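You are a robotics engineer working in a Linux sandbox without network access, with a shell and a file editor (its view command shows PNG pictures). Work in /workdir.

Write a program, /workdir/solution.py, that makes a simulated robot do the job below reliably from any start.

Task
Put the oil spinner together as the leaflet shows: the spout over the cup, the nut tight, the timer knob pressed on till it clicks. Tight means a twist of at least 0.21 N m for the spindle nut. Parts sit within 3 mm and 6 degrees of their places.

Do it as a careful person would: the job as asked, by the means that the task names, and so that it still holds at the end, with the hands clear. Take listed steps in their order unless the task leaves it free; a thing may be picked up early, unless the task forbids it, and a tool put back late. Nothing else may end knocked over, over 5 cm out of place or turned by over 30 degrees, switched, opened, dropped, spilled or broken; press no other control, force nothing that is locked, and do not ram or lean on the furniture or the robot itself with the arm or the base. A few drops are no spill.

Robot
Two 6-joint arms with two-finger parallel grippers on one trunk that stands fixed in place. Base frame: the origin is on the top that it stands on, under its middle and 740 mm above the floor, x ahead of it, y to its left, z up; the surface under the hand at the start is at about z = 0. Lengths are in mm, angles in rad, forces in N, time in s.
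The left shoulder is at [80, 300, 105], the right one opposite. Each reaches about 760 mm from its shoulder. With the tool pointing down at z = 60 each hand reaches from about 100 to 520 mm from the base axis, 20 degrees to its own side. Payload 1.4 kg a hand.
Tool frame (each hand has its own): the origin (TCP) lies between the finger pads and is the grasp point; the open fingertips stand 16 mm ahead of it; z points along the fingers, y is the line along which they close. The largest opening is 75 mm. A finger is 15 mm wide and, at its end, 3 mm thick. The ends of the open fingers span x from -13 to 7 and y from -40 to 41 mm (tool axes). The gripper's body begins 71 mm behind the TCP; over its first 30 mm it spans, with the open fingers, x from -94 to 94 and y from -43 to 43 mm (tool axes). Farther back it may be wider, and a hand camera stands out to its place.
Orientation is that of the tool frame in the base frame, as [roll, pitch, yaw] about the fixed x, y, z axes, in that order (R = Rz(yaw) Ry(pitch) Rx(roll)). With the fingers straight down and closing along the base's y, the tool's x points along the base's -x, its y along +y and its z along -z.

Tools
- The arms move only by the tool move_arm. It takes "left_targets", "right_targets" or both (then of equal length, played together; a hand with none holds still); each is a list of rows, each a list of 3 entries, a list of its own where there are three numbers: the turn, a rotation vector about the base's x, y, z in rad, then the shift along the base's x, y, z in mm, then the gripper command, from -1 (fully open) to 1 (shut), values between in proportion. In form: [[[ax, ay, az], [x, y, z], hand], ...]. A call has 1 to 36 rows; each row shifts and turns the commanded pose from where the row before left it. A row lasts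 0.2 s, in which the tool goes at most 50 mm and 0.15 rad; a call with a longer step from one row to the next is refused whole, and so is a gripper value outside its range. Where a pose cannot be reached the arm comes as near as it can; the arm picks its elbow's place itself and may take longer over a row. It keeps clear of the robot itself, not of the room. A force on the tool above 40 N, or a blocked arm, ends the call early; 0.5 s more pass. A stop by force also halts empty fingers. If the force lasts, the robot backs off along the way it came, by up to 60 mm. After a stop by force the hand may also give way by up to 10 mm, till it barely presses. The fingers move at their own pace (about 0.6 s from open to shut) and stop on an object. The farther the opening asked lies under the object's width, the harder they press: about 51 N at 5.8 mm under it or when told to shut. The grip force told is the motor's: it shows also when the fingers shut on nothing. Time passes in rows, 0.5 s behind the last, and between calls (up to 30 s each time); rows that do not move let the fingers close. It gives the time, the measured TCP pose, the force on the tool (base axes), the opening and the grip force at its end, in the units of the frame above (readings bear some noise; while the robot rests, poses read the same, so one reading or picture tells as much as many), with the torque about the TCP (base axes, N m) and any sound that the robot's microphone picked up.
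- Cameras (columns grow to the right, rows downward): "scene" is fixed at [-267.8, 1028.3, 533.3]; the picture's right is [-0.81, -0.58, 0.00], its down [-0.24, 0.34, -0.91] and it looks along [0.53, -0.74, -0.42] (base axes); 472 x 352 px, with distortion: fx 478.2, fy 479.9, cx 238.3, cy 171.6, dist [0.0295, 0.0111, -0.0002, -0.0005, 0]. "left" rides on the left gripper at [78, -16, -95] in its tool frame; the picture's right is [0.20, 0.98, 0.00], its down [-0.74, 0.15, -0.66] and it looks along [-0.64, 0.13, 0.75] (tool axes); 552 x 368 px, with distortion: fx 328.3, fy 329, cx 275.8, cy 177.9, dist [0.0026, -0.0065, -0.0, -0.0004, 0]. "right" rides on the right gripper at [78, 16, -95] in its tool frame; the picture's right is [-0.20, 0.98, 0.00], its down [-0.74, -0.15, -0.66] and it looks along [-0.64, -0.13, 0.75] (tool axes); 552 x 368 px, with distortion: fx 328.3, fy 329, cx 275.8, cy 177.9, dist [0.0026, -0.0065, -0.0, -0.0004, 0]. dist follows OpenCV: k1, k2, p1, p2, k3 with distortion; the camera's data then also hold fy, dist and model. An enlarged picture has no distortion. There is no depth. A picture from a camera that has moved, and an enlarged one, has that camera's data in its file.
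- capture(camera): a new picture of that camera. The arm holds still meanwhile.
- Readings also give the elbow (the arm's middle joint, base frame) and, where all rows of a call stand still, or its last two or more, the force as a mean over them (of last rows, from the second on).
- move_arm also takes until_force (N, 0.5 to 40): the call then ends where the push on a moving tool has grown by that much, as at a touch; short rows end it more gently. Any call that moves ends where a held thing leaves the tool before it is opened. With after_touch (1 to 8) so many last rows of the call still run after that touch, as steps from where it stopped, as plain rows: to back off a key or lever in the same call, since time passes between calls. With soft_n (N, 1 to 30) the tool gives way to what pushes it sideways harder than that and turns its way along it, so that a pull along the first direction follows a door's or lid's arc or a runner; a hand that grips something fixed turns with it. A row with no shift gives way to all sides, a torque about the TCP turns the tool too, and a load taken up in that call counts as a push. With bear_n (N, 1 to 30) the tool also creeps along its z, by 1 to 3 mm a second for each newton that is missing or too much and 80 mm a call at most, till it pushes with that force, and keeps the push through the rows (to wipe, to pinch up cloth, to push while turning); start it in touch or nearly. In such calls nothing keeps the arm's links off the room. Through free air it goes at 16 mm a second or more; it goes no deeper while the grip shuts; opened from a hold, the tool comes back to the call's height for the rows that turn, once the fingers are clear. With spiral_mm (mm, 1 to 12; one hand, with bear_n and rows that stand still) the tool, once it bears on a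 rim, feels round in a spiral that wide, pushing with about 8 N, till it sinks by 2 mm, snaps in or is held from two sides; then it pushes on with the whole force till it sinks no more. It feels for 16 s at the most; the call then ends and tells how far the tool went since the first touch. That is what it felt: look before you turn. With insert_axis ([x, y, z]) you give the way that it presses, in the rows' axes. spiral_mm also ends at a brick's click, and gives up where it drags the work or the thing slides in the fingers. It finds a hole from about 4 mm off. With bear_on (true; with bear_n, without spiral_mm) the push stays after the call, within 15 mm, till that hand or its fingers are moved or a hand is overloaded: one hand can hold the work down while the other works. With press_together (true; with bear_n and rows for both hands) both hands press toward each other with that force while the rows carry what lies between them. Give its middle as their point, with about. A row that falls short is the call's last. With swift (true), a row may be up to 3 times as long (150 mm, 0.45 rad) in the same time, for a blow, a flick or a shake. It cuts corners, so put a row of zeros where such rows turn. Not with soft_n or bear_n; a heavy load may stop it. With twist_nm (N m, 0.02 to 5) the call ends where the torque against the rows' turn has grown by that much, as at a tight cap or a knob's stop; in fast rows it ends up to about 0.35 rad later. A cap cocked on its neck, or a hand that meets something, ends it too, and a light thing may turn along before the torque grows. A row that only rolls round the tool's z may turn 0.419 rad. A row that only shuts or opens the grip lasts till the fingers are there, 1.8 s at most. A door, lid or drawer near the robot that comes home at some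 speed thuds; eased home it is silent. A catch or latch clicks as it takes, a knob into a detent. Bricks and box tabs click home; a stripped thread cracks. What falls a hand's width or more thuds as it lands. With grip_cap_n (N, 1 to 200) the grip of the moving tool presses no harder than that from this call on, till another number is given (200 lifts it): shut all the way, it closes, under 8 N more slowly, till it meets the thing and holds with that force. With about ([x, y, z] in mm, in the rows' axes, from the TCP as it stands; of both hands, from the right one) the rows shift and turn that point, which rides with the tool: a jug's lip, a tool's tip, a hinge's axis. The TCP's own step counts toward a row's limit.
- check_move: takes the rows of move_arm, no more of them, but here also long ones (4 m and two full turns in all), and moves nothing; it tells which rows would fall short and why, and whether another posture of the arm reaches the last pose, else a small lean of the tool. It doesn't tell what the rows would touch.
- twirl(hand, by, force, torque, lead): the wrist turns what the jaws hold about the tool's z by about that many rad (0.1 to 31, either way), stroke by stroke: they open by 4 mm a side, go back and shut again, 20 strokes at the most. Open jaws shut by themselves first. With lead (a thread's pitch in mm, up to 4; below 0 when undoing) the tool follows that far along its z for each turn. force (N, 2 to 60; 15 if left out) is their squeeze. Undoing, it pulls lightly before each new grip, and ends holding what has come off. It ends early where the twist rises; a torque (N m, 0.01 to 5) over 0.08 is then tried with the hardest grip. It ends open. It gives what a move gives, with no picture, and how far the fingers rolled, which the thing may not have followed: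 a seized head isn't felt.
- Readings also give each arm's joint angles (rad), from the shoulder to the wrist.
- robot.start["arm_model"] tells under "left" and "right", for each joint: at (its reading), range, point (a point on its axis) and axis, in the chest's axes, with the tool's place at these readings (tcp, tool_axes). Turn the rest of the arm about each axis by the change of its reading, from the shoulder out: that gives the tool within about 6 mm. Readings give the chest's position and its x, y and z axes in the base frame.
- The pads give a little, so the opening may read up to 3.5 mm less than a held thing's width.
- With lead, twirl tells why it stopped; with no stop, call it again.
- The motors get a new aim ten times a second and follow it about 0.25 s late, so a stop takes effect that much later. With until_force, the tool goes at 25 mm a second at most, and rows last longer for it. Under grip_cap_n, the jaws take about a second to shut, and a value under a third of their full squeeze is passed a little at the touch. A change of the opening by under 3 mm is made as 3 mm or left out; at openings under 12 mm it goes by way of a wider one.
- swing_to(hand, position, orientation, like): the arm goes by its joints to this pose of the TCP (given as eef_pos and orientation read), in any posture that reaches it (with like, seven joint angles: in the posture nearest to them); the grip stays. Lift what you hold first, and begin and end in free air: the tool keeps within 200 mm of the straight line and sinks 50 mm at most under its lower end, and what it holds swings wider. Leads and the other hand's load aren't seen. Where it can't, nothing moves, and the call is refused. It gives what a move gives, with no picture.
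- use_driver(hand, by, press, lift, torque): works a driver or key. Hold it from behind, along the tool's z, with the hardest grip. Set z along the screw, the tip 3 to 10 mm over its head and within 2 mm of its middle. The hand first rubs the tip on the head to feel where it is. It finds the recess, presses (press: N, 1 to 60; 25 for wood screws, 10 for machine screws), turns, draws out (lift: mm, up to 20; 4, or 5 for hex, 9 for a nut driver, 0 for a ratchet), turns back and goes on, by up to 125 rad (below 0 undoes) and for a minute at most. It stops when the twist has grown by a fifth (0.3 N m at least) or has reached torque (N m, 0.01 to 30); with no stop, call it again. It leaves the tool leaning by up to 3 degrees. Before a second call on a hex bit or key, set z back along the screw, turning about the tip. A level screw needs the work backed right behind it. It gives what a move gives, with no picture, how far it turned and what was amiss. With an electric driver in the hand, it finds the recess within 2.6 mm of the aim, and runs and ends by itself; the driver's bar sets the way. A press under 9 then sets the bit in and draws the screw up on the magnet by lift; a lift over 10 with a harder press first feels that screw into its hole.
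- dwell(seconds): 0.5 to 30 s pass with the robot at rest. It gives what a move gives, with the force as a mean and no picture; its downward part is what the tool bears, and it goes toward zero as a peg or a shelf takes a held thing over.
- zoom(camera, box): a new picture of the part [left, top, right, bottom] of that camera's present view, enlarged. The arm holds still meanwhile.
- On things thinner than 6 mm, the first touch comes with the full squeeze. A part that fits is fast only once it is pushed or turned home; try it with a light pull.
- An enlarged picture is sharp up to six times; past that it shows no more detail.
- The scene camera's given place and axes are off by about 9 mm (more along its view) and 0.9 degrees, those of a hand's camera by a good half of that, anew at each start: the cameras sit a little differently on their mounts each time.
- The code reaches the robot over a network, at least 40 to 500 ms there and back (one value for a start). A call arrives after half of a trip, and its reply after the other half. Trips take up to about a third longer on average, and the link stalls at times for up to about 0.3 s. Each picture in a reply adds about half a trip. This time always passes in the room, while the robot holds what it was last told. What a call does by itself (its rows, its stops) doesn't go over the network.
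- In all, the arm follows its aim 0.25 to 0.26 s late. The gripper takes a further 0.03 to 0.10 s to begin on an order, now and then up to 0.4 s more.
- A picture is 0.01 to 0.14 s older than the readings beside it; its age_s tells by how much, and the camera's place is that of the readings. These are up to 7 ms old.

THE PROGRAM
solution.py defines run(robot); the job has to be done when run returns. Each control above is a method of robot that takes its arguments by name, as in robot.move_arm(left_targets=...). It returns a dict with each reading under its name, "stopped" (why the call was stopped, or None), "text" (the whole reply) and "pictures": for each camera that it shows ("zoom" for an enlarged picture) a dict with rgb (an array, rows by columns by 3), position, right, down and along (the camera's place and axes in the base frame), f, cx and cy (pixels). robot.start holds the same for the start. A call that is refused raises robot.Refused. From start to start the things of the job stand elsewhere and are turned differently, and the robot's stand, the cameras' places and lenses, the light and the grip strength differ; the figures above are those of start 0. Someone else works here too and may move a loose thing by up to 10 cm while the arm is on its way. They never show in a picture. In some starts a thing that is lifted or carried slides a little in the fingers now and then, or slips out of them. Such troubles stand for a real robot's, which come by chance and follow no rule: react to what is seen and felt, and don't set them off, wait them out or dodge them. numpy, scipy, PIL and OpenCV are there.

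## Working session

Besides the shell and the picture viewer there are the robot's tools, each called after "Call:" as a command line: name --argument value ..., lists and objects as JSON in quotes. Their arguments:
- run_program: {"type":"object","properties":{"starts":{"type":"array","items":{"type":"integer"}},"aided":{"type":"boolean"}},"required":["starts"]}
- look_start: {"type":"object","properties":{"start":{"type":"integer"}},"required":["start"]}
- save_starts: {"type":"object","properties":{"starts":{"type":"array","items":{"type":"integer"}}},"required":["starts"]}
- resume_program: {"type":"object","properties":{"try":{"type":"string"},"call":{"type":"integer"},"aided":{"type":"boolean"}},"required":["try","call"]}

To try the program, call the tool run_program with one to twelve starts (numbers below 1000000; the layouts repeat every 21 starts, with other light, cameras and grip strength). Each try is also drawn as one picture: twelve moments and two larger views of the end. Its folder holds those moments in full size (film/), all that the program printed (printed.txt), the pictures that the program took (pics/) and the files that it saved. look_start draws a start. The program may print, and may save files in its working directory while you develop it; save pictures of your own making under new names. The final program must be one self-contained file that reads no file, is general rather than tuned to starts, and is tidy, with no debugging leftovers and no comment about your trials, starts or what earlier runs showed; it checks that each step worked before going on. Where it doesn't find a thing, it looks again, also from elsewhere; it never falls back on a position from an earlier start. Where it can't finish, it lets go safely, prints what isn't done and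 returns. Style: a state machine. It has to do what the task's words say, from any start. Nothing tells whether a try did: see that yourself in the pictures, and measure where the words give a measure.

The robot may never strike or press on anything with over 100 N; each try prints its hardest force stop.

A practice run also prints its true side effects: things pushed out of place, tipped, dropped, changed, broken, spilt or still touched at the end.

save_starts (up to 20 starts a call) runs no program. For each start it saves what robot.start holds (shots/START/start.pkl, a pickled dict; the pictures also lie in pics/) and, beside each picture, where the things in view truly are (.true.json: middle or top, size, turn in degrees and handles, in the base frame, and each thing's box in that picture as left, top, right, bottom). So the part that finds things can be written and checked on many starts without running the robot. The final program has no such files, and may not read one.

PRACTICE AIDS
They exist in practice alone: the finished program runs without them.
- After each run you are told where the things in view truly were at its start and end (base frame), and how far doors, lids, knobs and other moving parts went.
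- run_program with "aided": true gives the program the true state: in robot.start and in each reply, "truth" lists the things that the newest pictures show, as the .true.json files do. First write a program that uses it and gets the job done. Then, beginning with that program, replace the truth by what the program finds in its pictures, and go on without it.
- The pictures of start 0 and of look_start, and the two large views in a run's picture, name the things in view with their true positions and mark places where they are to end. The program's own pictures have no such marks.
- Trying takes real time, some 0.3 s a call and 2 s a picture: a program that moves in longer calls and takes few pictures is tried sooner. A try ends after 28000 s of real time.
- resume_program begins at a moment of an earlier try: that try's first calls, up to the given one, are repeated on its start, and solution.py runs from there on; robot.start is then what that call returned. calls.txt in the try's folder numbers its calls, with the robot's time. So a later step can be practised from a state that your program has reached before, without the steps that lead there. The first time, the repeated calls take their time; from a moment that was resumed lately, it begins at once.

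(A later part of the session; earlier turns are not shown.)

```bash
cd /workdir; cat dev/e_eyes.py; cat dev/z_dev.py; cat dev/x.py; cat dev/ed.py
```

```text
# ---------------------------------------------------------------- looking

LYING_TILT = {"base": 0.15, "cup": 2, "drum": 0.7, "seal": 8, "hub": 9, "basket": 3.5, "nut": 3, "lid": 3, "knob": 9}
GOOD_FIT = 0.46
# For a part to count as found: its least candidate score, its least number of edge points, and the least share of
# them that must show on each of its first pieces. Parts that others could be mistaken for come first.
PROOF = {"base": (0.15, 70, (0.33, 0.33)), "drum": (0.3, 80, (0.6, 0.6)), "basket": (0.3, 80, (0.62, 0.62)),
         "lid": (0.35, 60, (0.6, 0, 0.45)), "hub": (0.4, 26, (0.5, 0.3)), "cup": (0.5, 50, (0.5, 0.55)),
         "seal": (0.7, 24, (0.65,)), "nut": (0.35, 22, (0.35, 0, 0.25)), "knob": (0.45, 28, (0.47, 0.55))}


def lying_doubt(name, shift):
    return spread([shift, shift, 0.2 if name == "base" else 4.5], [LYING_TILT[name]] * 2 + [15])


def ring_kernel(inner, outer):
    y, x = np.mgrid[-int(outer) - 1:int(outer) + 2, -int(outer) - 1:int(outer) + 2]
    radius = np.hypot(x, y)
    ring = ramp(radius, inner - 1, inner) * ramp(radius, outer + 1, outer)
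    return (ring / ring.sum()).astype(np.float32), np.arctan2(y, x)


def smear(image, kernel):
    return cv2.filter2D(image.astype(np.float32), -1, kernel.astype(np.float32), borderType=cv2.BORDER_CONSTANT)


class Eyes:
    """Takes pictures with the hand cameras, finds parts in them and updates the world."""

    def __init__(self, robot, world, arms, rng):
        self.robot, self.world, self.arms, self.rng = robot, world, arms, rng
        self.spout_views, self.dropped = [], set()
        self.blank = {hand: Picture(hand, robot.start["pictures"][hand]) for hand in HANDS}

    def capture(self, hand):
        return Picture(hand, self.robot.capture(camera=hand)["pictures"][hand])

    def zoom(self, hand, points, border=12.0):
        """A picture enlarged round some points of the base frame."""
        whole = self.blank[hand]
        seen = apply(inverse(self.world.camera(hand)), points)
        pixels = np.clip(whole.project(seen), 0, whole.size)
        low, high = pixels.min(0), pixels.max(0)
        scale = whole.focal[0] / max(seen[:, 2].mean(), 60)
        share = np.clip(((high - low + 2 * border * scale) / whole.size).max(), max(0.18, scale / 3.5), 1)
        if share > 0.9:
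            return self.capture(hand)
        corner = np.clip((low + high - share * whole.size) / 2, 0, (1 - share) * whole.size)
        box = [int(value) for value in (*corner, *(corner + share * whole.size))]
        return Picture(hand, self.robot.zoom(camera=hand, box=box)["pictures"]["zoom"])

    def visibility(self, hand, name, solids=None):
        """A test of which points of a part, at some pose in the camera, can be seen."""
        camera = self.world.camera(hand)

        def visible(points, pose):
            own = behind_solids(inverse(pose)[:3, 3], points, solids or SHAPES[name].opaque)
            return ~own & ~self.world.hidden(camera[None, :3, 3], apply(camera @ pose, points), [name])
        return visible

    def open_image(self, picture, pixels):
        """Which pixels the camera's own gripper leaves free."""
        mount = self.world.mount(picture.hand)
        rays = np.concatenate([(pixels - picture.centre) / picture.focal, np.ones(pixels.shape[:-1] + (1,))], -1)
        return picture.contains(pixels) & ~behind_gripper(mount[:3, 3], apply(mount, 500 * rays.reshape(-1, 3)),
                                                          self.world.gap[picture.hand], 1.5).reshape(pixels.shape[:-1])

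    def calibrate_mount(self, picture):
        """Finds the camera's place on the gripper from the open fingertips."""
        guess, covariance = self.world.expect(picture.hand, picture.hand)
        fit = fit_model(picture, guess, covariance, FINGERTIPS, lambda points, _: np.ones(len(points), bool), self.rng)
        if fit and min(fit.share(0), fit.share(1)) > 0.5:
            self.world.update(picture.hand, picture.hand, fit)

    def track(self, picture, name):
        """Fits a part near where it is believed to be; the fit if it is a good one, else None."""
        world, pieces, visible = self.world, SHAPES[name].pieces, self.visibility(picture.hand, name)
        guess, covariance = world.expect(picture.hand, name)
        lying = world.carrier[name] is None and not (name == "base" and world.sure(name))
        fit = fit_model(picture, guess, covariance * 1.5, pieces, visible, self.rng, 0.3 if lying else 0.65)
        if not fit or fit.lines.count < 16:
            return None
        for angle in (6, 14):
            if world.carrier[name] in HANDS and (fit.quality < 0.58 or fit.surprise > 24):
                slide = world.about_pads(name, spread([6, 2, 6], [4, angle, 4]))
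                slid = fit_model(picture, guess, covariance + slide, pieces, visible, self.rng, 0.5)
                if slid and slid.lines.count >= 38 and slid.quality > max(0.6, fit.quality + 0.15 * (fit.surprise <= 24) - 0.02):
                    world.loosen(name, slide)
                    fit = slid
        if fit.quality < GOOD_FIT or fit.surprise > 24:
            if world.carrier[name] is None and fit.lines.count >= 1.3 * PROOF[name][1]:
                world.evidence[name] *= 0.7 if world.sure(name) and fit.quality > 0.25 else 0.3
            return None
        world.update(picture.hand, name, fit)
        world.evidence[name] = min(world.evidence[name] + fit.quality * min(fit.lines.count / PROOF[name][1], 1), 2.5)
        return fit

    def track_all(self, picture):
        """Tracks the known parts, the spinner and what is on it first; gives the names of those that were seen."""
        names = sorted(self.world.poses, key=lambda name: (
            name != "base", self.world.carrier[name] != "base", -SHAPES[name].radius))
        fits = {name: self.track(picture, name) for name in names}
        seen = {name for name, fit in fits.items() if fit}
        return seen | {"spout"} if "drum" in seen and self.track_spout(picture) else seen

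    def look(self, hand, points=None, border=12.0):
        """Takes a picture, enlarged round the points if they are given, and tracks the parts in it."""
        return self.track_all(self.capture(hand) if points is None else self.zoom(hand, points, border))

    def skin(self, name):
        return apply(self.world.pose(name), SHAPES[name].skin)

    def candidates(self, picture, name, count=3):
        """Places, with scores, where the picture laid onto the plane of a part's top shows its circle and colour."""
        shape, back = SHAPES[name], inverse(self.world.camera(picture.hand))
        cell = 2.5 if shape.radius > 50 else 1.5
        xs, ys = np.arange(-60, 700, cell), np.arange(-560, 560, cell) + inverse(back)[1, 3]
        grid = np.stack([*np.meshgrid(xs, ys), np.full((len(ys), len(xs)), shape.height + 5.0)], -1)
        seen = apply(back, grid.reshape(-1, 3)).reshape(grid.shape)
        pixels = picture.project(seen)
        coarse = np.stack(np.meshgrid(np.arange(0, picture.size[0], 4), np.arange(0, picture.size[1], 4)), -1)
        free = cv2.erode(self.open_image(picture, coarse.astype(float)).astype(np.float32), np.ones((3, 3)))
        valid = (picture.sample(pixels / 4, free) > 0.5) & (seen[..., 2] > 40) & (np.linalg.norm(seen, axis=-1) < 640)
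        flat = picture.sample(pixels)
        root_image = cv2.GaussianBlur(np.sqrt(flat + 0.01), (0, 0), 0.7)
        dx, dy = cv2.Sobel(root_image, -1, 1, 0) / 8, cv2.Sobel(root_image, -1, 0, 1) / 8
        weight = valid / ((dx * dx + dy * dy).sum(-1) + 0.012 ** 2)
        radius = shape.radius / cell
        ring, angle = ring_kernel(radius * 0.97 - 0.3, radius * 1.03 + 0.3)
        cover = smear(valid, ring)
        roundness = (smear(weight * (dx * dx - dy * dy).sum(-1), ring * np.cos(2 * angle))
                     + smear(weight * 2 * (dx * dy).sum(-1), ring * np.sin(2 * angle))) / np.maximum(cover, 0.7)
        match = colour_match(flat, shape.colour) * valid
        if name in ("base", "cup"):
            foot = picture.project(seen - 0.8 * shape.height * back[:3, 2])
            match *= np.maximum(colour_match(picture.sample(foot), shape.colour), picture.sample(foot / 4, free) < 0.5)
        disc = ring_kernel(radius * 0.35, radius * 0.8)[0]
        inside = smear(match, disc) / np.maximum(smear(valid, disc), 0.5)
        score = np.maximum(roundness, 0) * inside
        if shape.colour != "steel":
            around = ring_kernel(radius * 1.2, radius * 1.7)[0]
            score += 0.4 * inside * np.maximum(inside - smear(match, around) / np.maximum(smear(valid, around), 0.1), 0)
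        score *= (cover > 0.4) & (grid[..., 0] > 10) & (grid[..., 0] < 650) & (abs(grid[..., 1]) < 760)
        for other in self.world.poses:
            if name not in (other, "base") and self.world.carrier[other] is None and self.world.evidence[other] > 0.4:
                for x, y, taken, *_ in SHAPES[other].solids:
                    middle = apply(self.world.pose(other), [[x, y, 0]])[0]
                    score *= np.linalg.norm(grid[..., :2] - middle[:2], axis=-1) > 0.8 * (taken + shape.radius) - 10
        rows, columns = np.nonzero((score == maximum_filter(score, int(1.5 * radius) | 1)) & (score > 0.06))
        order = np.argsort(-score[rows, columns])[:count]
        return [(score[rows[k], columns[k]], grid[rows[k], columns[k]] - shape.height * UP) for k in order]

    def timer_yaw(self, picture, place):
        """The side of the spinner's base on which its blue timer box stands."""
        yaws = np.arange(0, 2 * PI, 5 * DEG)
        box = block(np.linspace(105, 140, 4), np.linspace(-24, 24, 5), (20, 53))
        points = apply(inverse(self.world.camera(picture.hand)) @ frame(place, turn(2, yaws)), box)
        pixels = picture.project(points)
        body = picture.project(apply(inverse(self.world.camera(picture.hand)) @ frame(place), lathe((98, 0), (98, 90))))
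        mask = np.ones(picture.rgb.shape[:2], np.float32)
        cv2.fillConvexPoly(mask, cv2.convexHull(body.astype(np.int32)), 0)
        usable = picture.sample(pixels, mask) * self.open_image(picture, pixels)
        blue = (usable * (colour_match(picture.sample(pixels), "blue") - 0.35)).mean(1)
        return yaws[blue.argmax()], blue.max()

    def fit_new(self, picture, name, pose):
        camera = self.world.camera(picture.hand)
        guess = inverse(camera) @ shifted(pose, -5 * UP * (name == "base"))
        ray = -inverse(guess)[:3, 3]
        doubt = lying_doubt(name, 2.5 + SHAPES[name].radius / 25)
        covariance = np.diag(np.hypot(doubt, spread(0, 2.5 if name == "base" else 0.7)) ** 2)
        covariance[:3, :3] += np.outer(ray, ray) * (0.05 if name == "base" else 0.015) ** 2
        return fit_model(picture, guess, covariance, SHAPES[name].pieces, self.visibility(picture.hand, name), self.rng)

    def fit_lying(self, picture, name, pose):
        """Fits a part near an upright pose; one that was dropped may also lie on its side there."""
        shape, fit = SHAPES[name], self.fit_new(picture, name, pose)
        least = max(fit.quality + 0.1 if fit else 0, 0.6)
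        if name not in self.dropped or least > 0.84:
            return fit
        middle = inverse(self.world.camera(picture.hand)) @ frame([*pose[:2, 3], BOARD / 2 + shape.footprint])
        for yaw, tilt, _ in block(np.arange(0, 360, 30), shape.fallen, [0]) * DEG:
            guess = middle @ frame(rot=turn(2, yaw) @ turn(1, tilt)) @ frame(-shape.height / 2 * UP)
            fallen = fit_model(picture, guess, np.diag(spread([3, 6, 6], [11, 3, 11]) ** 2), shape.pieces,
                               self.visibility(picture.hand, name), self.rng)
            if fallen and fallen.quality > least and fallen.surprise < 12 and fallen.lines.count >= 0.7 * PROOF[name][1]:
                fit, least = fallen, fallen.quality
        return fit

    def adopt(self, picture, name, fit):
        pose = self.world.camera(picture.hand) @ fit.pose
        if tilt_of(pose) > 40 * DEG:
            self.world.put(name, pose, spread([4, 20, 20], [15, 4, 15]))
        else:
            upright = frame([*pose[:2, 3], 0 if name == "base" else 4], turn(2, yaw_of(pose)))
            self.world.put(name, upright, lying_doubt(name, 40))
        if name == "drum":
            self.spout_views = []
        self.world.update(picture.hand, name, fit)

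    def examine(self, name):
        """Takes a close look at how a dropped part has come to rest."""
        points = self.skin(name)
        hand = HANDS[int(points[:, 1].mean() < 0)]
        self.arms[OTHER[hand]].park()
        if self.view(hand, points, (190, 330), (35, 65)) is not None:
            picture = self.zoom(hand, points, 20)
            fit = self.fit_lying(picture, name, frame([*points.mean(0)[:2], BOARD / 2]))
            if fit and fit.quality > 0.6:
                self.adopt(picture, name, fit)

    def spot(self, picture, names):
        """Looks for parts anywhere in a picture; gives (name, score, place) for what deserves another look."""
        hints = []
        for name in (name for name in PROOF if name in names):
            least, count, shares = PROOF[name]
            count *= 0.7 if name in self.dropped else 1
            for score, place in self.candidates(picture, name):
                yaw, blue = self.timer_yaw(picture, place) if name == "base" else (0, 1)
                likely = score > least * (0.4 if name in self.dropped else 1) and blue > 0.03
                fit = self.fit_lying(picture, name, frame(place, turn(2, yaw))) if likely else None
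                evidence = min(fit.quality * np.sqrt(score), 0.8) if fit else 0
                if (evidence > self.world.evidence[name] and fit.surprise < 17 and fit.lines.count >= count
                        and (score > least or fit.quality > 0.6)
                        and all(fit.share(index) >= share for index, share in enumerate(shares))):
                    self.adopt(picture, name, fit)
                    self.world.evidence[name] = evidence
                    hints.append((name, 2.0, self.world.position(name)))
                    break
                if score > 0.6 * least and (name == "base" or fit and fit.quality > 0.45):
                    hints.append((name, score, place))
        return hints

    def spot_loaded_base(self, picture):
        """Looks all round its last place for a spinner that has been moved with the drum on it."""
        world = self.world
        before, pose, evidence, found = world.snapshot(), world.pose("base"), dict(world.evidence), []
        for shift in block(range(-90, 91, 45), range(-90, 91, 45), [0]):
            world.put("base", shifted(pose, shift), lying_doubt("base", 18))
            fits = [self.track(picture, name) for name in ("base", "drum")]
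            if all(fits):
                found.append((sum(fit.weight.sum() for fit in fits), world.snapshot()))
            world.restore(before)
            world.evidence = dict(evidence)
        support, best = max(found, key=lambda pair: pair[0], default=(0, None))
< truncated lines 248-313 >
...unt(hand))
        joints = arm.solve(tools)
        floor, shared = world.unexplored, abs(sight[..., 2] @ (np.zeros(3) if apart is None else apart))
        keep = np.nonzero((joint_room(joints) > 0.08) & (np.minimum(tools, cameras)[:, 2, 3] > floor + margin + 12)
                          & (shared < most_shared))[0][:900]
        if not len(keep):
            return
        cameras, joints = cameras[keep], joints[keep]
        points = apply(inverse(cameras), targets)
        pixels = self.blank[hand].project(points) * 1.06 - 0.06 * self.blank[hand].centre
        sees = (points[..., 2] > 60) & (np.linalg.norm(points, axis=-1) < 1.35 * distances[1])
        for rows in (slice(first, first + 50) for first in range(0, len(keep), 50)):
            sees[rows] &= self.open_image(self.blank[hand], pixels[rows])
            sees[rows] &= ~world.hidden(cameras[rows, None, :3, 3], targets[None], hands=[OTHER[hand]])
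        score = (sees * worth).sum(1) / worth.sum()
        score = score / max(score.max(), 1e-6) - 0.04 * np.linalg.norm(joints - arm.joints, axis=1) - 0.6 * shared[keep] ** 2
        order = [k for k in np.argsort(-score) if sees[k].any()][:300]
        for first in range(0, len(order), 50):
            batch = np.array(order[first:first + 50])
            for k in batch[world.clearance(hand, joints[batch], held=arm.held(), floor=floor) > margin]:
                yield joints[k], sees[k]

    def view(self, hand, *wishes, **options):
        """Moves a camera to a viewpoint; gives which of the points it sees there, or None."""
        viewpoints = islice(self.viewpoints(hand, *wishes, **options), 4)
        return next((sees for joints, sees in viewpoints if self.arms[hand].travel(joints)), None)

    def search(self, names, cells, worth, pictures):
        """Looks over the table, the likelier cells first, until each of some parts has been seen twice."""
        world, hand, hinted = self.world, None, []
        for _ in range(pictures):
            missing = [name for name in names if not self.world.sure(name)]
            if not missing:
                break
            split = world.position("base")[1] / 2 if "base" in world.poses else 0.0
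            weights = worth @ [name in missing for name in SHAPES]
            shares = {side: weights * (0.02 + ramp(SIDE[side] * (cells[:, 1] - split), -90, 60)) + 1e-9 for side in HANDS}
            free = [side for side in HANDS if not world.held(side)]
            last, hand = hand, max(free, key=lambda side: shares[side].sum() * (2.2 if side == hand else 1))
            if hand != last and len(free) == 2:
                self.arms[OTHER[hand]].park()
            few = np.argsort(-shares[hand])[:160]
            far = (350, 500) if "base" in missing else (250, 400)
            loaded = "base" in missing and world.carrier.get("drum") == "base"
            sees = self.view(hand, cells[few], far, (30, 60) if loaded else (45, 90), shares[hand][few], spotlight=True)
            if sees is None:
                worth[few[:40]] *= 0.5
                continue
            worth[few[sees]] *= 0.12
            picture = self.capture(hand)
            self.calibrate_mount(picture)
            if "base" not in self.track_all(picture) and loaded:
                self.spot_loaded_base(picture)
                continue
            for name, score, place in self.spot(picture, [name for name in missing if not self.world.sure(name)]):
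                if score >= 2 or not any(other == name and np.linalg.norm(place - seen) < 45 for other, seen in hinted):
                    hinted.append((name, place))
                    shape = SHAPES[name]
                    ring = place + lathe((shape.footprint + 22, shape.height + 5), (shape.footprint + 22, 10), steps=6)
                    cells = np.vstack([cells, ring])
                    worth = np.vstack([worth, np.outer(np.full(len(ring), score), [other == name for other in SHAPES])])
        return all(self.world.sure(name) for name in names)

    def find(self, names, pictures):
        """Searches the whole table; round the spinner and near a part's last known place first."""
        world = self.world
        cells = block(np.arange(50, 580, 35), np.arange(-700, 701, 35), [45 if "base" in names else 15])
        worth = np.zeros((len(cells), len(SHAPES)))
        for index, name in enumerate(SHAPES):
            if name == "base":
                worth[:, index] = np.exp(-0.5 * ((cells[:, :2] - [320, 0]) ** 2 / np.array([110, 190]) ** 2).sum(1))
            elif "base" in world.poses:
                away = np.linalg.norm((cells - world.position("base"))[:, :2] * [0.6, 1], axis=1)
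                worth[:, index] = np.exp(-0.5 * ((away - 320) / 150) ** 2) * (away > 100) * 0.25
            if name in world.poses:
                near = np.linalg.norm((cells - world.position(name))[:, :2], axis=1)
                worth[:, index] = 0.1 * worth[:, index] + np.exp(-0.5 * (near / 70) ** 2)
        return self.search(names, cells, worth * [name in names for name in SHAPES], pictures)

    def find_spout(self):
        """Looks round the drum's foot until its spout has been seen from two places."""
        world, unseen = self.world, np.ones(36)
        for _ in range(10):
            if len(self.spout_views) > 1:
                break
            points, worth, apart = world.position("drum") + lathe((108, 10), steps=36), unseen, None
            if self.spout_views:
                spout = apply(world.pose("drum"), [[108, 0, 10]])[0]
                worth = unseen + 20 * (np.linalg.norm(points - spout, axis=1) < 20)
                apart = (spout - self.spout_views[0]) / np.linalg.norm(spout - self.spout_views[0])
            hand = HANDS[int(worth @ points[:, 1] / worth.sum() + self.rng.normal(0, 60) < 110)]
            self.arms[OTHER[hand]].park()
            sees = self.view(hand, points, (230, 380), (22, 70), worth, spotlight=True, apart=apart)
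            if sees is not None:
                unseen[sees] *= 0.1
                self.look(hand, np.vstack([self.skin("drum"), points[sees]]), 20)
        return bool(self.spout_views)


# ======== dev wrapper
import pickle,signal,time,sys,traceback,os
np.set_printoptions(precision=1,suppress=True,linewidth=190)
class Spy:
    def __init__(s,robot):
        s.r=robot;s.start=robot.start;s.Refused=robot.Refused;s.log=[('start',{},robot.start)];s.n=0;s.truth={};s.t=0;s.real=0;s.note(robot.start)
    def note(s,r):
        s.t=r.get('time',s.t)
        for t in r.get('truth',[]): s.truth[t['name'].split()[-1]]=t
    def __getattr__(s,n):
        def f(**k):
            t=time.time();r=getattr(s.r,n)(**k);s.real+=time.time()-t;s.n+=1;s.note(r);s.log.append((n,k,{a:b for a,b in r.items() if a!='pictures'}))
            extra=[l for l in r['text'].split('\n')[0:] if not l.startswith(('left_','right_','time','chest','head pan','hardest','stops so far','left joints','right joints','truth')) and n not in('capture','zoom')]
            if r.get('stopped') or extra or k.get('bear_n'): print(f'  #{s.n} {n} STOP',r.get('stopped'),extra)
            return r
        return f
DG=np.array([1,1,1,57.3,57.3,57.3])
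def LOG(*a): print(*a)
def FORCE(arm): return f"F{np.array(arm.reply[arm.hand+'_contact_force'])} T{np.array(arm.reply[arm.hand+'_ft_torque'])*100}"
def TRUTH(n):
    t=SPY.truth.get(n);return t and (t['centre'],t['yaw'],t['tilt'])
def save_job(job,state):
    plain=lambda o,skip:{k:v for k,v in vars(o).items() if k not in skip}
    d=dict(n=SPY.n,state=state,start=SPY.start,truth=SPY.truth,world=plain(job.world,()),arms={h:plain(a,('robot','world','rng')) for h,a in job.arms.items()},eyes=plain(job.eyes,('robot','world','arms','rng','blank')),job=plain(job,('robot','rng','world','arms','eyes','planner','plan','onward')),plan=job.plan and vars(job.plan),lay=job.planner.lay)
    for a in d['arms'].values(): a['reply']={k:v for k,v in a['reply'].items() if k!='pictures'}
    if SPY.n>30 and not vars(job).get('press'): pickle.dump(d,open(f'st{SPY.n:04d}_{state}.pkl','wb'))
def load_job(robot):
    import glob
    t=robot.start['time'];best=None
    for f in [g for r in RESUME for g in sorted(glob.glob(f'/workdir/runs/{r}.pkl'))]:
        d=pickle.load(open(f,'rb'));a=max(d['arms'].values(),key=lambda a:a['reply']['time'])['reply']
        e=abs(a['time']-t)*.1+sum(abs(np.array(a[h+'_eef_pos'])-robot.start[h+'_eef_pos']).sum() for h in HANDS) if 'left_eef_pos' in robot.start else abs(a['time']-t)
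        if best is None or e<best[0]: best=(e,d,f)
    e,d,f=best;print('RESUME',f,e)
    SPY.start=d['start'];SPY.n=d['n'];SPY.truth=d['truth'];SPY.log=[SPY.log[0]]*(d['n']+1);job=Job(SPY)
    vars(job.world).update(d['world']);vars(job.eyes).update(d['eyes']);vars(job).update(d['job']);job.plan=d['plan'] and Plan(**d['plan'])
    for h,a in job.arms.items(): vars(a).update(d['arms'][h])
    job.planner.lay=d.get('lay') or job.lay;job.onward=job.choose;job.prepare=getattr(job,d['state']);return job
RESUME=[];SPY=None;JOB=[None];PICS=[]
def truthpose(t):
    n=t['name'].split()[-1];c=np.array(t['centre'],float);y=t['yaw']*DEG
    if n=='base': return frame([c[0],c[1],0],turn(2,y))@frame([6.5,0,0])
    c[2]-=t['size'][2]/2
    if n=='drum': return frame(c,turn(2,y+PI))@frame([-19,0,0])
    return frame(c)
def terr(w,name):
    if name not in SPY.truth or name not in w.poses: return ''
    T=truthpose(SPY.truth[name]);P=w.pose(name);e=(P[:3,3]+(P[:3,2]-UP)*SHAPES[name].height/2)-T[:3,3]
    return f'err {e} tilt {tilt_of(P)/DEG:.1f}/{SPY.truth[name]["tilt"]}'+(f' yaw {wrap(yaw_of(P)-yaw_of(T))/DEG:.1f}' if name in('base','drum') else '')
def overlay(pic,fit,col,txt):
    if not hasattr(pic,'im'): pic.im=(pic.rgb**.8*255).astype(np.uint8).copy();pic.k=0;pic.n=SPY.n
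    if fit:
        for u,wt in zip(pic.project(apply(fit.pose,fit.lines.points)),fit.weight): cv2.circle(pic.im,tuple(np.int32(u*8)),9,col if wt>.3 else (255,0,0),-1,cv2.LINE_AA,3)
    pic.k+=bool(txt) or pic.k==0;cv2.putText(pic.im,f'#{pic.n}{pic.hand[0]} '+txt,(4,368-16*pic.k+8),0,.5,(255,255,0),1,cv2.LINE_AA)
    cv2.imwrite(f'o{pic.n:03d}{pic.hand[0]}.jpg',pic.im[...,::-1])
_fm=fit_model;LAST=[None]
def fit_model(*a):
    LAST[0]=_fm(*a);return LAST[0]
def _wrap(cls,name,after):
    f=getattr(cls,name)
    def g(self,*a,**k):
        r=f(self,*a,**k);after(self,r,*a,**k);return r
    setattr(cls,name,g)
def fdesc(f): return 'none' if not f else f'q{f.quality:.2f} s{f.surprise:.0f} n{f.lines.count} '+'/'.join(f'{f.share(i)*10:.0f}' if (f.lines.which==i).any() else '-' for i in range(f.lines.which.max()+1))
def _tr(s,r,pic,name,*a,**k):
    if not LAST[0] or LAST[0].lines.count<16: return overlay(pic,None,0,'')
    if r and s.world.carrier[name] is None and name not in('base',JOB[0].part): return overlay(pic,LAST[0],(255,0,255),'')
    print(f'  #{SPY.n}{pic.hand[0]} {name}',fdesc(LAST[0]),'' if r else 'REJ',terr(s.world,name) if r else '');overlay(pic,LAST[0],(255,0,255) if r else (0,128,255),name+' '+fdesc(LAST[0]))
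_wrap(Eyes,'track',_tr)
def _ad(s,r,pic,name,fit): print(f'  #{SPY.n}{pic.hand[0]} NEW {name}',fdesc(fit),s.world.position(name),terr(s.world,name));overlay(pic,fit,(0,255,0),'new '+name+' '+fdesc(fit))
_wrap(Eyes,'adopt',_ad)
_wrap(Eyes,'calibrate_mount',lambda s,r,pic:print('  mount',pic.hand,fdesc(LAST[0]),s.world.state[s.world.slots[pic.hand]][MOUNT]*[1,1,1,57,57,57]) if SPY.n<12 else 0)
def _pic(s,r,*a,**k): PICS.append((SPY.n,r.hand,dict(s.world.joints),dict(s.world.gap)))
_wrap(Eyes,'capture',_pic);_wrap(Eyes,'zoom',_pic)
def _state(name):
    f=getattr(Job,name)
    def g(self):
        p=self.plan;print(f'== {name} {self.part} #{SPY.n} t{SPY.t:.0f}'+(f' {p.hand} lean {np.arctan2(-p.grasp[2,0],-p.grasp[2,2])/DEG:.0f} m{p.margin:.0f} rest {None if p.rest is None else p.rest[:3,3]}' if name=='fetch' else ''));save_job(self,name);return f(self)
    setattr(Job,name,g)
for _n in 'find_spinner survey choose fetch set_down carry enter lower screw press poke check recover finish'.split(): _state(_n)
_wrap(World,'update',lambda s,r,h,n,f:UPD.__setitem__(0,f));UPD=[0]
_wrap(Eyes,'track_spout',lambda s,r,pic:r and (print(f'  #{SPY.n}{pic.hand[0]} spout',fdesc(UPD[0]),terr(s.world,'drum')),overlay(pic,UPD[0],(0,255,255),'spout')))
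class Watchdog(BaseException): pass
def _alarm(*a): raise Watchdog()
def run(robot):
    global SPY
    signal.signal(signal.SIGALRM,_alarm);signal.alarm(LIMIT);t0=time.time();SPY=Spy(robot);job=None
    so=sys.stdout;sys.stdout=open('log.txt','w',buffering=1)
    try:
        job=JOB[0]=load_job(robot) if RESUME else Job(SPY);MAIN(job)
    except BaseException: traceback.print_exc(file=sys.stdout);so.write(traceback.format_exc()[-400:])
    signal.alarm(0)
    msg=f'real {time.time()-t0:.0f}s (robot {SPY.real:.0f}) cpu {time.process_time():.0f} calls {SPY.n} pics {len(PICS)} rss {__import__("resource").getrusage(0).ru_maxrss//1024}';print(msg);so.write(msg+'\n')
    for h in HANDS: print(h,'arm',job.world.state[job.world.slots[h]][:12]/DEG*10)
    sys.stdout=so;print('left to do',job.to_do,{k:v for k,v in job.troubles.items() if v})
    pickle.dump(dict(log=SPY.log,pics=PICS,mounts=job.world.mounts),open('log.pkl','wb'))

def MAIN(job): job.run()
LIMIT=2000
TIP={}
_fetch=Job.fetch
def _tip(self):
    r=_fetch(self);name=self.part;w=self.world;arm=self.arm
    if name!=TIP.get('part'): return r
    TIP.clear();held=w.poses[name];pose=w.pose(name);sh=SHAPES[name];opts=[]
    for ang in (65,-65,80,-80):
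        for up in range(2,50,4):
            R=Rotation.from_rotvec(arm.tool[:3,1]*ang*DEG).as_matrix();p=frame(pose[:3,3],R@pose[:3,:3]);p=shifted(p,(8+up-apply(p,sh.skin)[:,2].min())*UP)
            t=p@inverse(held);path=arm.solve(np.vstack([between(arm.tool,shifted(t,40*UP),8),between(shifted(t,40*UP),t,4)]))
            if joint_room(path).min()>.03 and w.clearance(arm.hand,path[1:],gap=open_gap(name,10)).min()>5: opts.append((up,ang,path));break
    if not opts: print('TIP impossible');return r
    up,ang,path=min(opts,key=lambda o:o[0]);print('TIP',up,ang);arm.follow(path[1:],20);arm.open(open_gap(name,10));arm.send([arm.command]*3)
    self.lose('tipped on purpose')
Job.fetch=_tip
def MAIN(job):
    c=[t['centre'] for t in SPY.start.get('truth',[]) if 'base' in t['name']]
    for (x,y),n in TIPS.items():
        if c and abs(c[0][0]-x)<3 and abs(c[0][1]-y)<3: TIP['part']=n
    job.run()
TIPS={(291,-102):'nut',(355,68):'knob',(251,-125):'cup'}
def sub(f,a,b,n=1):
    s=open(f).read(); assert s.count(a)>=1,(f,a)
    if n==1: assert s.count(a)==1,(f,a,s.count(a))
    open(f,'w').write(s.replace(a,b))
def method(f,name,new):
    """replace a method (4-space def) by new text"""
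    import re
    s=open(f).read(); m=re.search(r'^    def '+name+r'\(.*?(?=^    (?:def |@|# ----)|^\S|\Z)',s,re.S|re.M); assert m,name
    tail=m.group(0)[len(m.group(0).rstrip('\n')):]
    open(f,'w').write(s[:m.start()]+new.strip('\n')+tail+s[m.end():])
```

```bash
cd /workdir; sed -n 250,318p dev/f_task.py; echo -------; sed -n 244,316p dev/e_eyes.py
```

```text
        arm, gap, middle = self.arm, open_gap("nut", 14), (first + last) / 2
        idle, firm, limit = [0.08], self.firm_strokes > 0, 1.2

        def grips(headings, rise=0.0, flatter=0.0):
            height = shape.seat[2] + np.clip(self.from_seat()[2], -5, 12) + shape.grip_height + rise
            return frame(world.position("base") + height * UP, attitude(headings, lean + flatter * DEG)) @ frame(-PAD)

        def heading():
            return middle + wrap(np.arctan2(-arm.tool[0, 1], arm.tool[1, 1]) - middle)

        def sweep(end, rise=0.0):
            return arm.solve(grips(np.linspace(heading(), end, 14)[1:], rise))

        self.arms[OTHER[arm.hand]].park()
        arm.open(gap)
        self.reach([grips(middle, 12, flatter) @ frame(-32 * UP) for flatter in range(0, 31, 5)])
        self.look_at_nut()
        arm.line(grips(middle))
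        for stroke in range(44):
            start, end = (middle + SHORT_STROKE / 2, middle - SHORT_STROKE / 2) if firm else (first, last)
            arm.follow(sweep(start), 46)
            if stroke % 4 == 0:
                self.look_at_nut()
            arm.settle(grips(start), spread([3, 3, 2.5], 4))
            arm.touching = True
            arm.close(15 if stroke < 3 and not firm else 200)
            self.check_grip()
            stopped = arm.twist(sweep(end, -1), 22 if firm else 46, (1.5 if firm else limit) * TIGHT)
            reading, turned = arm.reply[arm.hand + "_ft_torque"][2], start - heading()
            LOG("turn", stroke, firm, stopped, f"{turned / DEG:.0f}", self.miss(0)[:3], FORCE(arm), offset(arm.tool, grips(heading())) * DG, TRUTH("nut"))
            arm.open(gap)
            arm.touching = False
            twist = reading - np.median(idle)
            strained = stopped or twist > TIGHT / 2
            self.firm_strokes += firm and strained
            self.fast = firm and (stopped or twist > 1.3 * TIGHT) and self.miss(0)[2] < 4 or self.firm_strokes > 6
            if self.fast:
                arm.follow(sweep(middle, 3), 30)
                arm.withdraw()
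                return self.check
            limit = min(limit + 0.2 * (firm and not strained), 1.8)
            firm = strained
            idle += [reading] * (not firm)
            sunk = np.clip(self.miss(0)[2], 0, NUT_PITCH * max(turned, 0) / (2 * PI))
            world.poses["nut"] = shifted(world.poses["nut"], -sunk * UP)
            world.loosen("nut", np.diag(spread([0.1, 0.1, 0.5], 0.2) ** 2))
        raise Trouble("it does not get tight")

    def press(self):
        """Pushes the knob down its shaft with the grip that brought it; a flat grip only starts it on its way."""
        flat = self.arm.tool[2, 2] > -np.cos(47 * DEG)
        self.push_home(apply(self.world.poses["knob"], [10 * UP])[0], 8 if flat else HARDEST_PUSH)
        self.release("base", 8, SHAPES["knob"].hover + 8)
        return self.check if self.fast else self.poke

    def poke(self):
        """Presses the knob home with the shut fingertips, from as straight above as there is room for."""
        world = self.world

        def tips(rise):
            return frame(world.position("knob") + (SHAPES["knob"].height + rise) * UP, axes) @ frame(-FINGER_END)

        self.plan.hand, axes = self.planner.poke(world.position("knob") + SHAPES["knob"].height * UP)
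        arm = self.arm
        self.arms[OTHER[arm.hand]].park()
        arm.close(200)
        self.reach([shifted(tips(20), out * world.pose("base")[:3, 0]) for out in (0, 15, 30)])
        world.loosen("knob", np.diag(spread([1, 1, 2], 2) ** 2))
        if "knob" not in self.eyes.look(arm.hand) and "knob" not in self.observe() or not self.over_seat():
-------
                found.append((sum(fit.weight.sum() for fit in fits), world.snapshot()))
            world.restore(before)
            world.evidence = dict(evidence)
        support, best = max(found, key=lambda pair: pair[0], default=(0, None))
        if support > 90:
            world.restore(best)
            world.evidence["base"] = 0.7

    def spout_turns(self, picture, pose, span):
        """The turns of a drum, within some span either way, at which the picture shows something like its spout."""
        yaws = np.arange(-span, span, 0.75 * DEG)
        along = apply(frame(rot=turn(2, yaws)), block(np.linspace(99, 124, 8), [0], [9]))
        axis = apply(pose, along)
        across = np.cross(axis[:, -1:] - axis[:, :1], axis)
        across /= np.linalg.norm(across, axis=-1, keepdims=True)
        colours = [np.sqrt(picture.sample(picture.project(axis + offset * across)) + 0.01) for offset in (-8, -4, 4, 8)]
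        sides = [np.linalg.norm(np.median(colours[a] - colours[b], axis=1), axis=-1) for a, b in ((0, 1), (3, 2))]
        visible = self.visibility(picture.hand, "drum", SHAPES["drum"].solids[:1])
        free = visible(along.reshape(-1, 3), pose).reshape(-1, 8) & picture.contains(picture.project(axis), 10)
        score = np.sqrt(sides[0] * sides[1]) * (free.mean(1) > 0.7)
        peaks = np.nonzero((score == maximum_filter1d(score, 15, mode="wrap")) & (score > 0.04))[0]
        return yaws[peaks[np.argsort(-score[peaks])[:4]]]

    def track_spout(self, picture):
        """Fits the spout of a drum that has just been tracked; tells whether it was seen.

        Other edges can look like it, so it counts as found only once it has been seen from two places.
        """
        world, visible = self.world, self.visibility(picture.hand, "drum")
        pose, covariance = world.expect(picture.hand, "drum")
        found, eye = len(self.spout_views) > 1, world.camera(picture.hand)[:3, 3]

        def fit_spout(yaw, doubt):
            fit = fit_model(picture, pose @ frame(rot=turn(2, yaw)), doubt, [SPOUT], visible, self.rng)
            return (fit.quality * min(fit.lines.count / 18, 1) * (fit.surprise < 16) if fit else 0.0), fit

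        quality, fit = fit_spout(0.0, 1.5 * covariance) if self.spout_views else (0.0, None)
        if quality < 0.58 and (fit or not found):
            turned = [fit_spout(yaw, np.diag(spread(0.4, [0.1, 0.1, 1]) ** 2))
                      for yaw in self.spout_turns(picture, pose, 25 * DEG if found else PI)]
            best, other = max(turned, key=lambda pair: pair[0], default=(0.0, None))
            if best > max(quality + 0.12, 0.53):
                quality, fit, angle = best, other, yaw_of(inverse(pose) @ other.pose)
                world.spin("drum", angle, 4 * DEG)
                if not found and abs(angle) > 7 * DEG:
                    self.spout_views = []
        if quality > 0.44:
            world.update(picture.hand, "drum", fit)
            if all(np.linalg.norm(eye - other) > 50 for other in self.spout_views):
                self.spout_views.append(eye)
        elif not found and fit and fit.lines.count >= 18:
            self.spout_views = []
        return quality > 0.44

    def viewpoints(self, hand, targets, distances, slopes, worth=None, spotlight=False, apart=None, most_shared=1.0,
                   margin=22.0):
        """Yields free joint angles at which a camera sees most of some points, with which it sees, the best first.

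        slopes is the range of the view's angle below the level. With spotlight each try aims at
        one of the points, not at their middle. apart is a direction that the view should not share:
        the cosine between them stays under most_shared.
        """
        world, arm, rng, count = self.world, self.arms[hand], self.rng, 30000
        worth = np.ones(len(targets)) if worth is None else worth
        aims = targets[rng.choice(len(targets), count, p=worth / worth.sum())] if spotlight else targets.mean(0)
        slope, distance = rng.uniform(*slopes, count) * DEG, rng.uniform(*distances, count)
        sight = turn(2, rng.uniform(-PI, PI, count)) @ turn(1, PI / 2 + slope)
        rot = sight @ turn(2, rng.uniform(-PI, PI, count)) @ turn(0, -rng.uniform(0, 0.3, count))
        cameras = frame(aims - distance[:, None] * sight[..., 2], rot)
        tools = cameras @ inverse(world.mount(hand))
        joints = arm.solve(tools)
        floor, shared = world.unexplored, abs(sight[..., 2] @ (np.zeros(3) if apart is None else apart))
        keep = np.nonzero((joint_room(joints) > 0.08) & (np.minimum(tools, cameras)[:, 2, 3] > floor + margin + 12)
```

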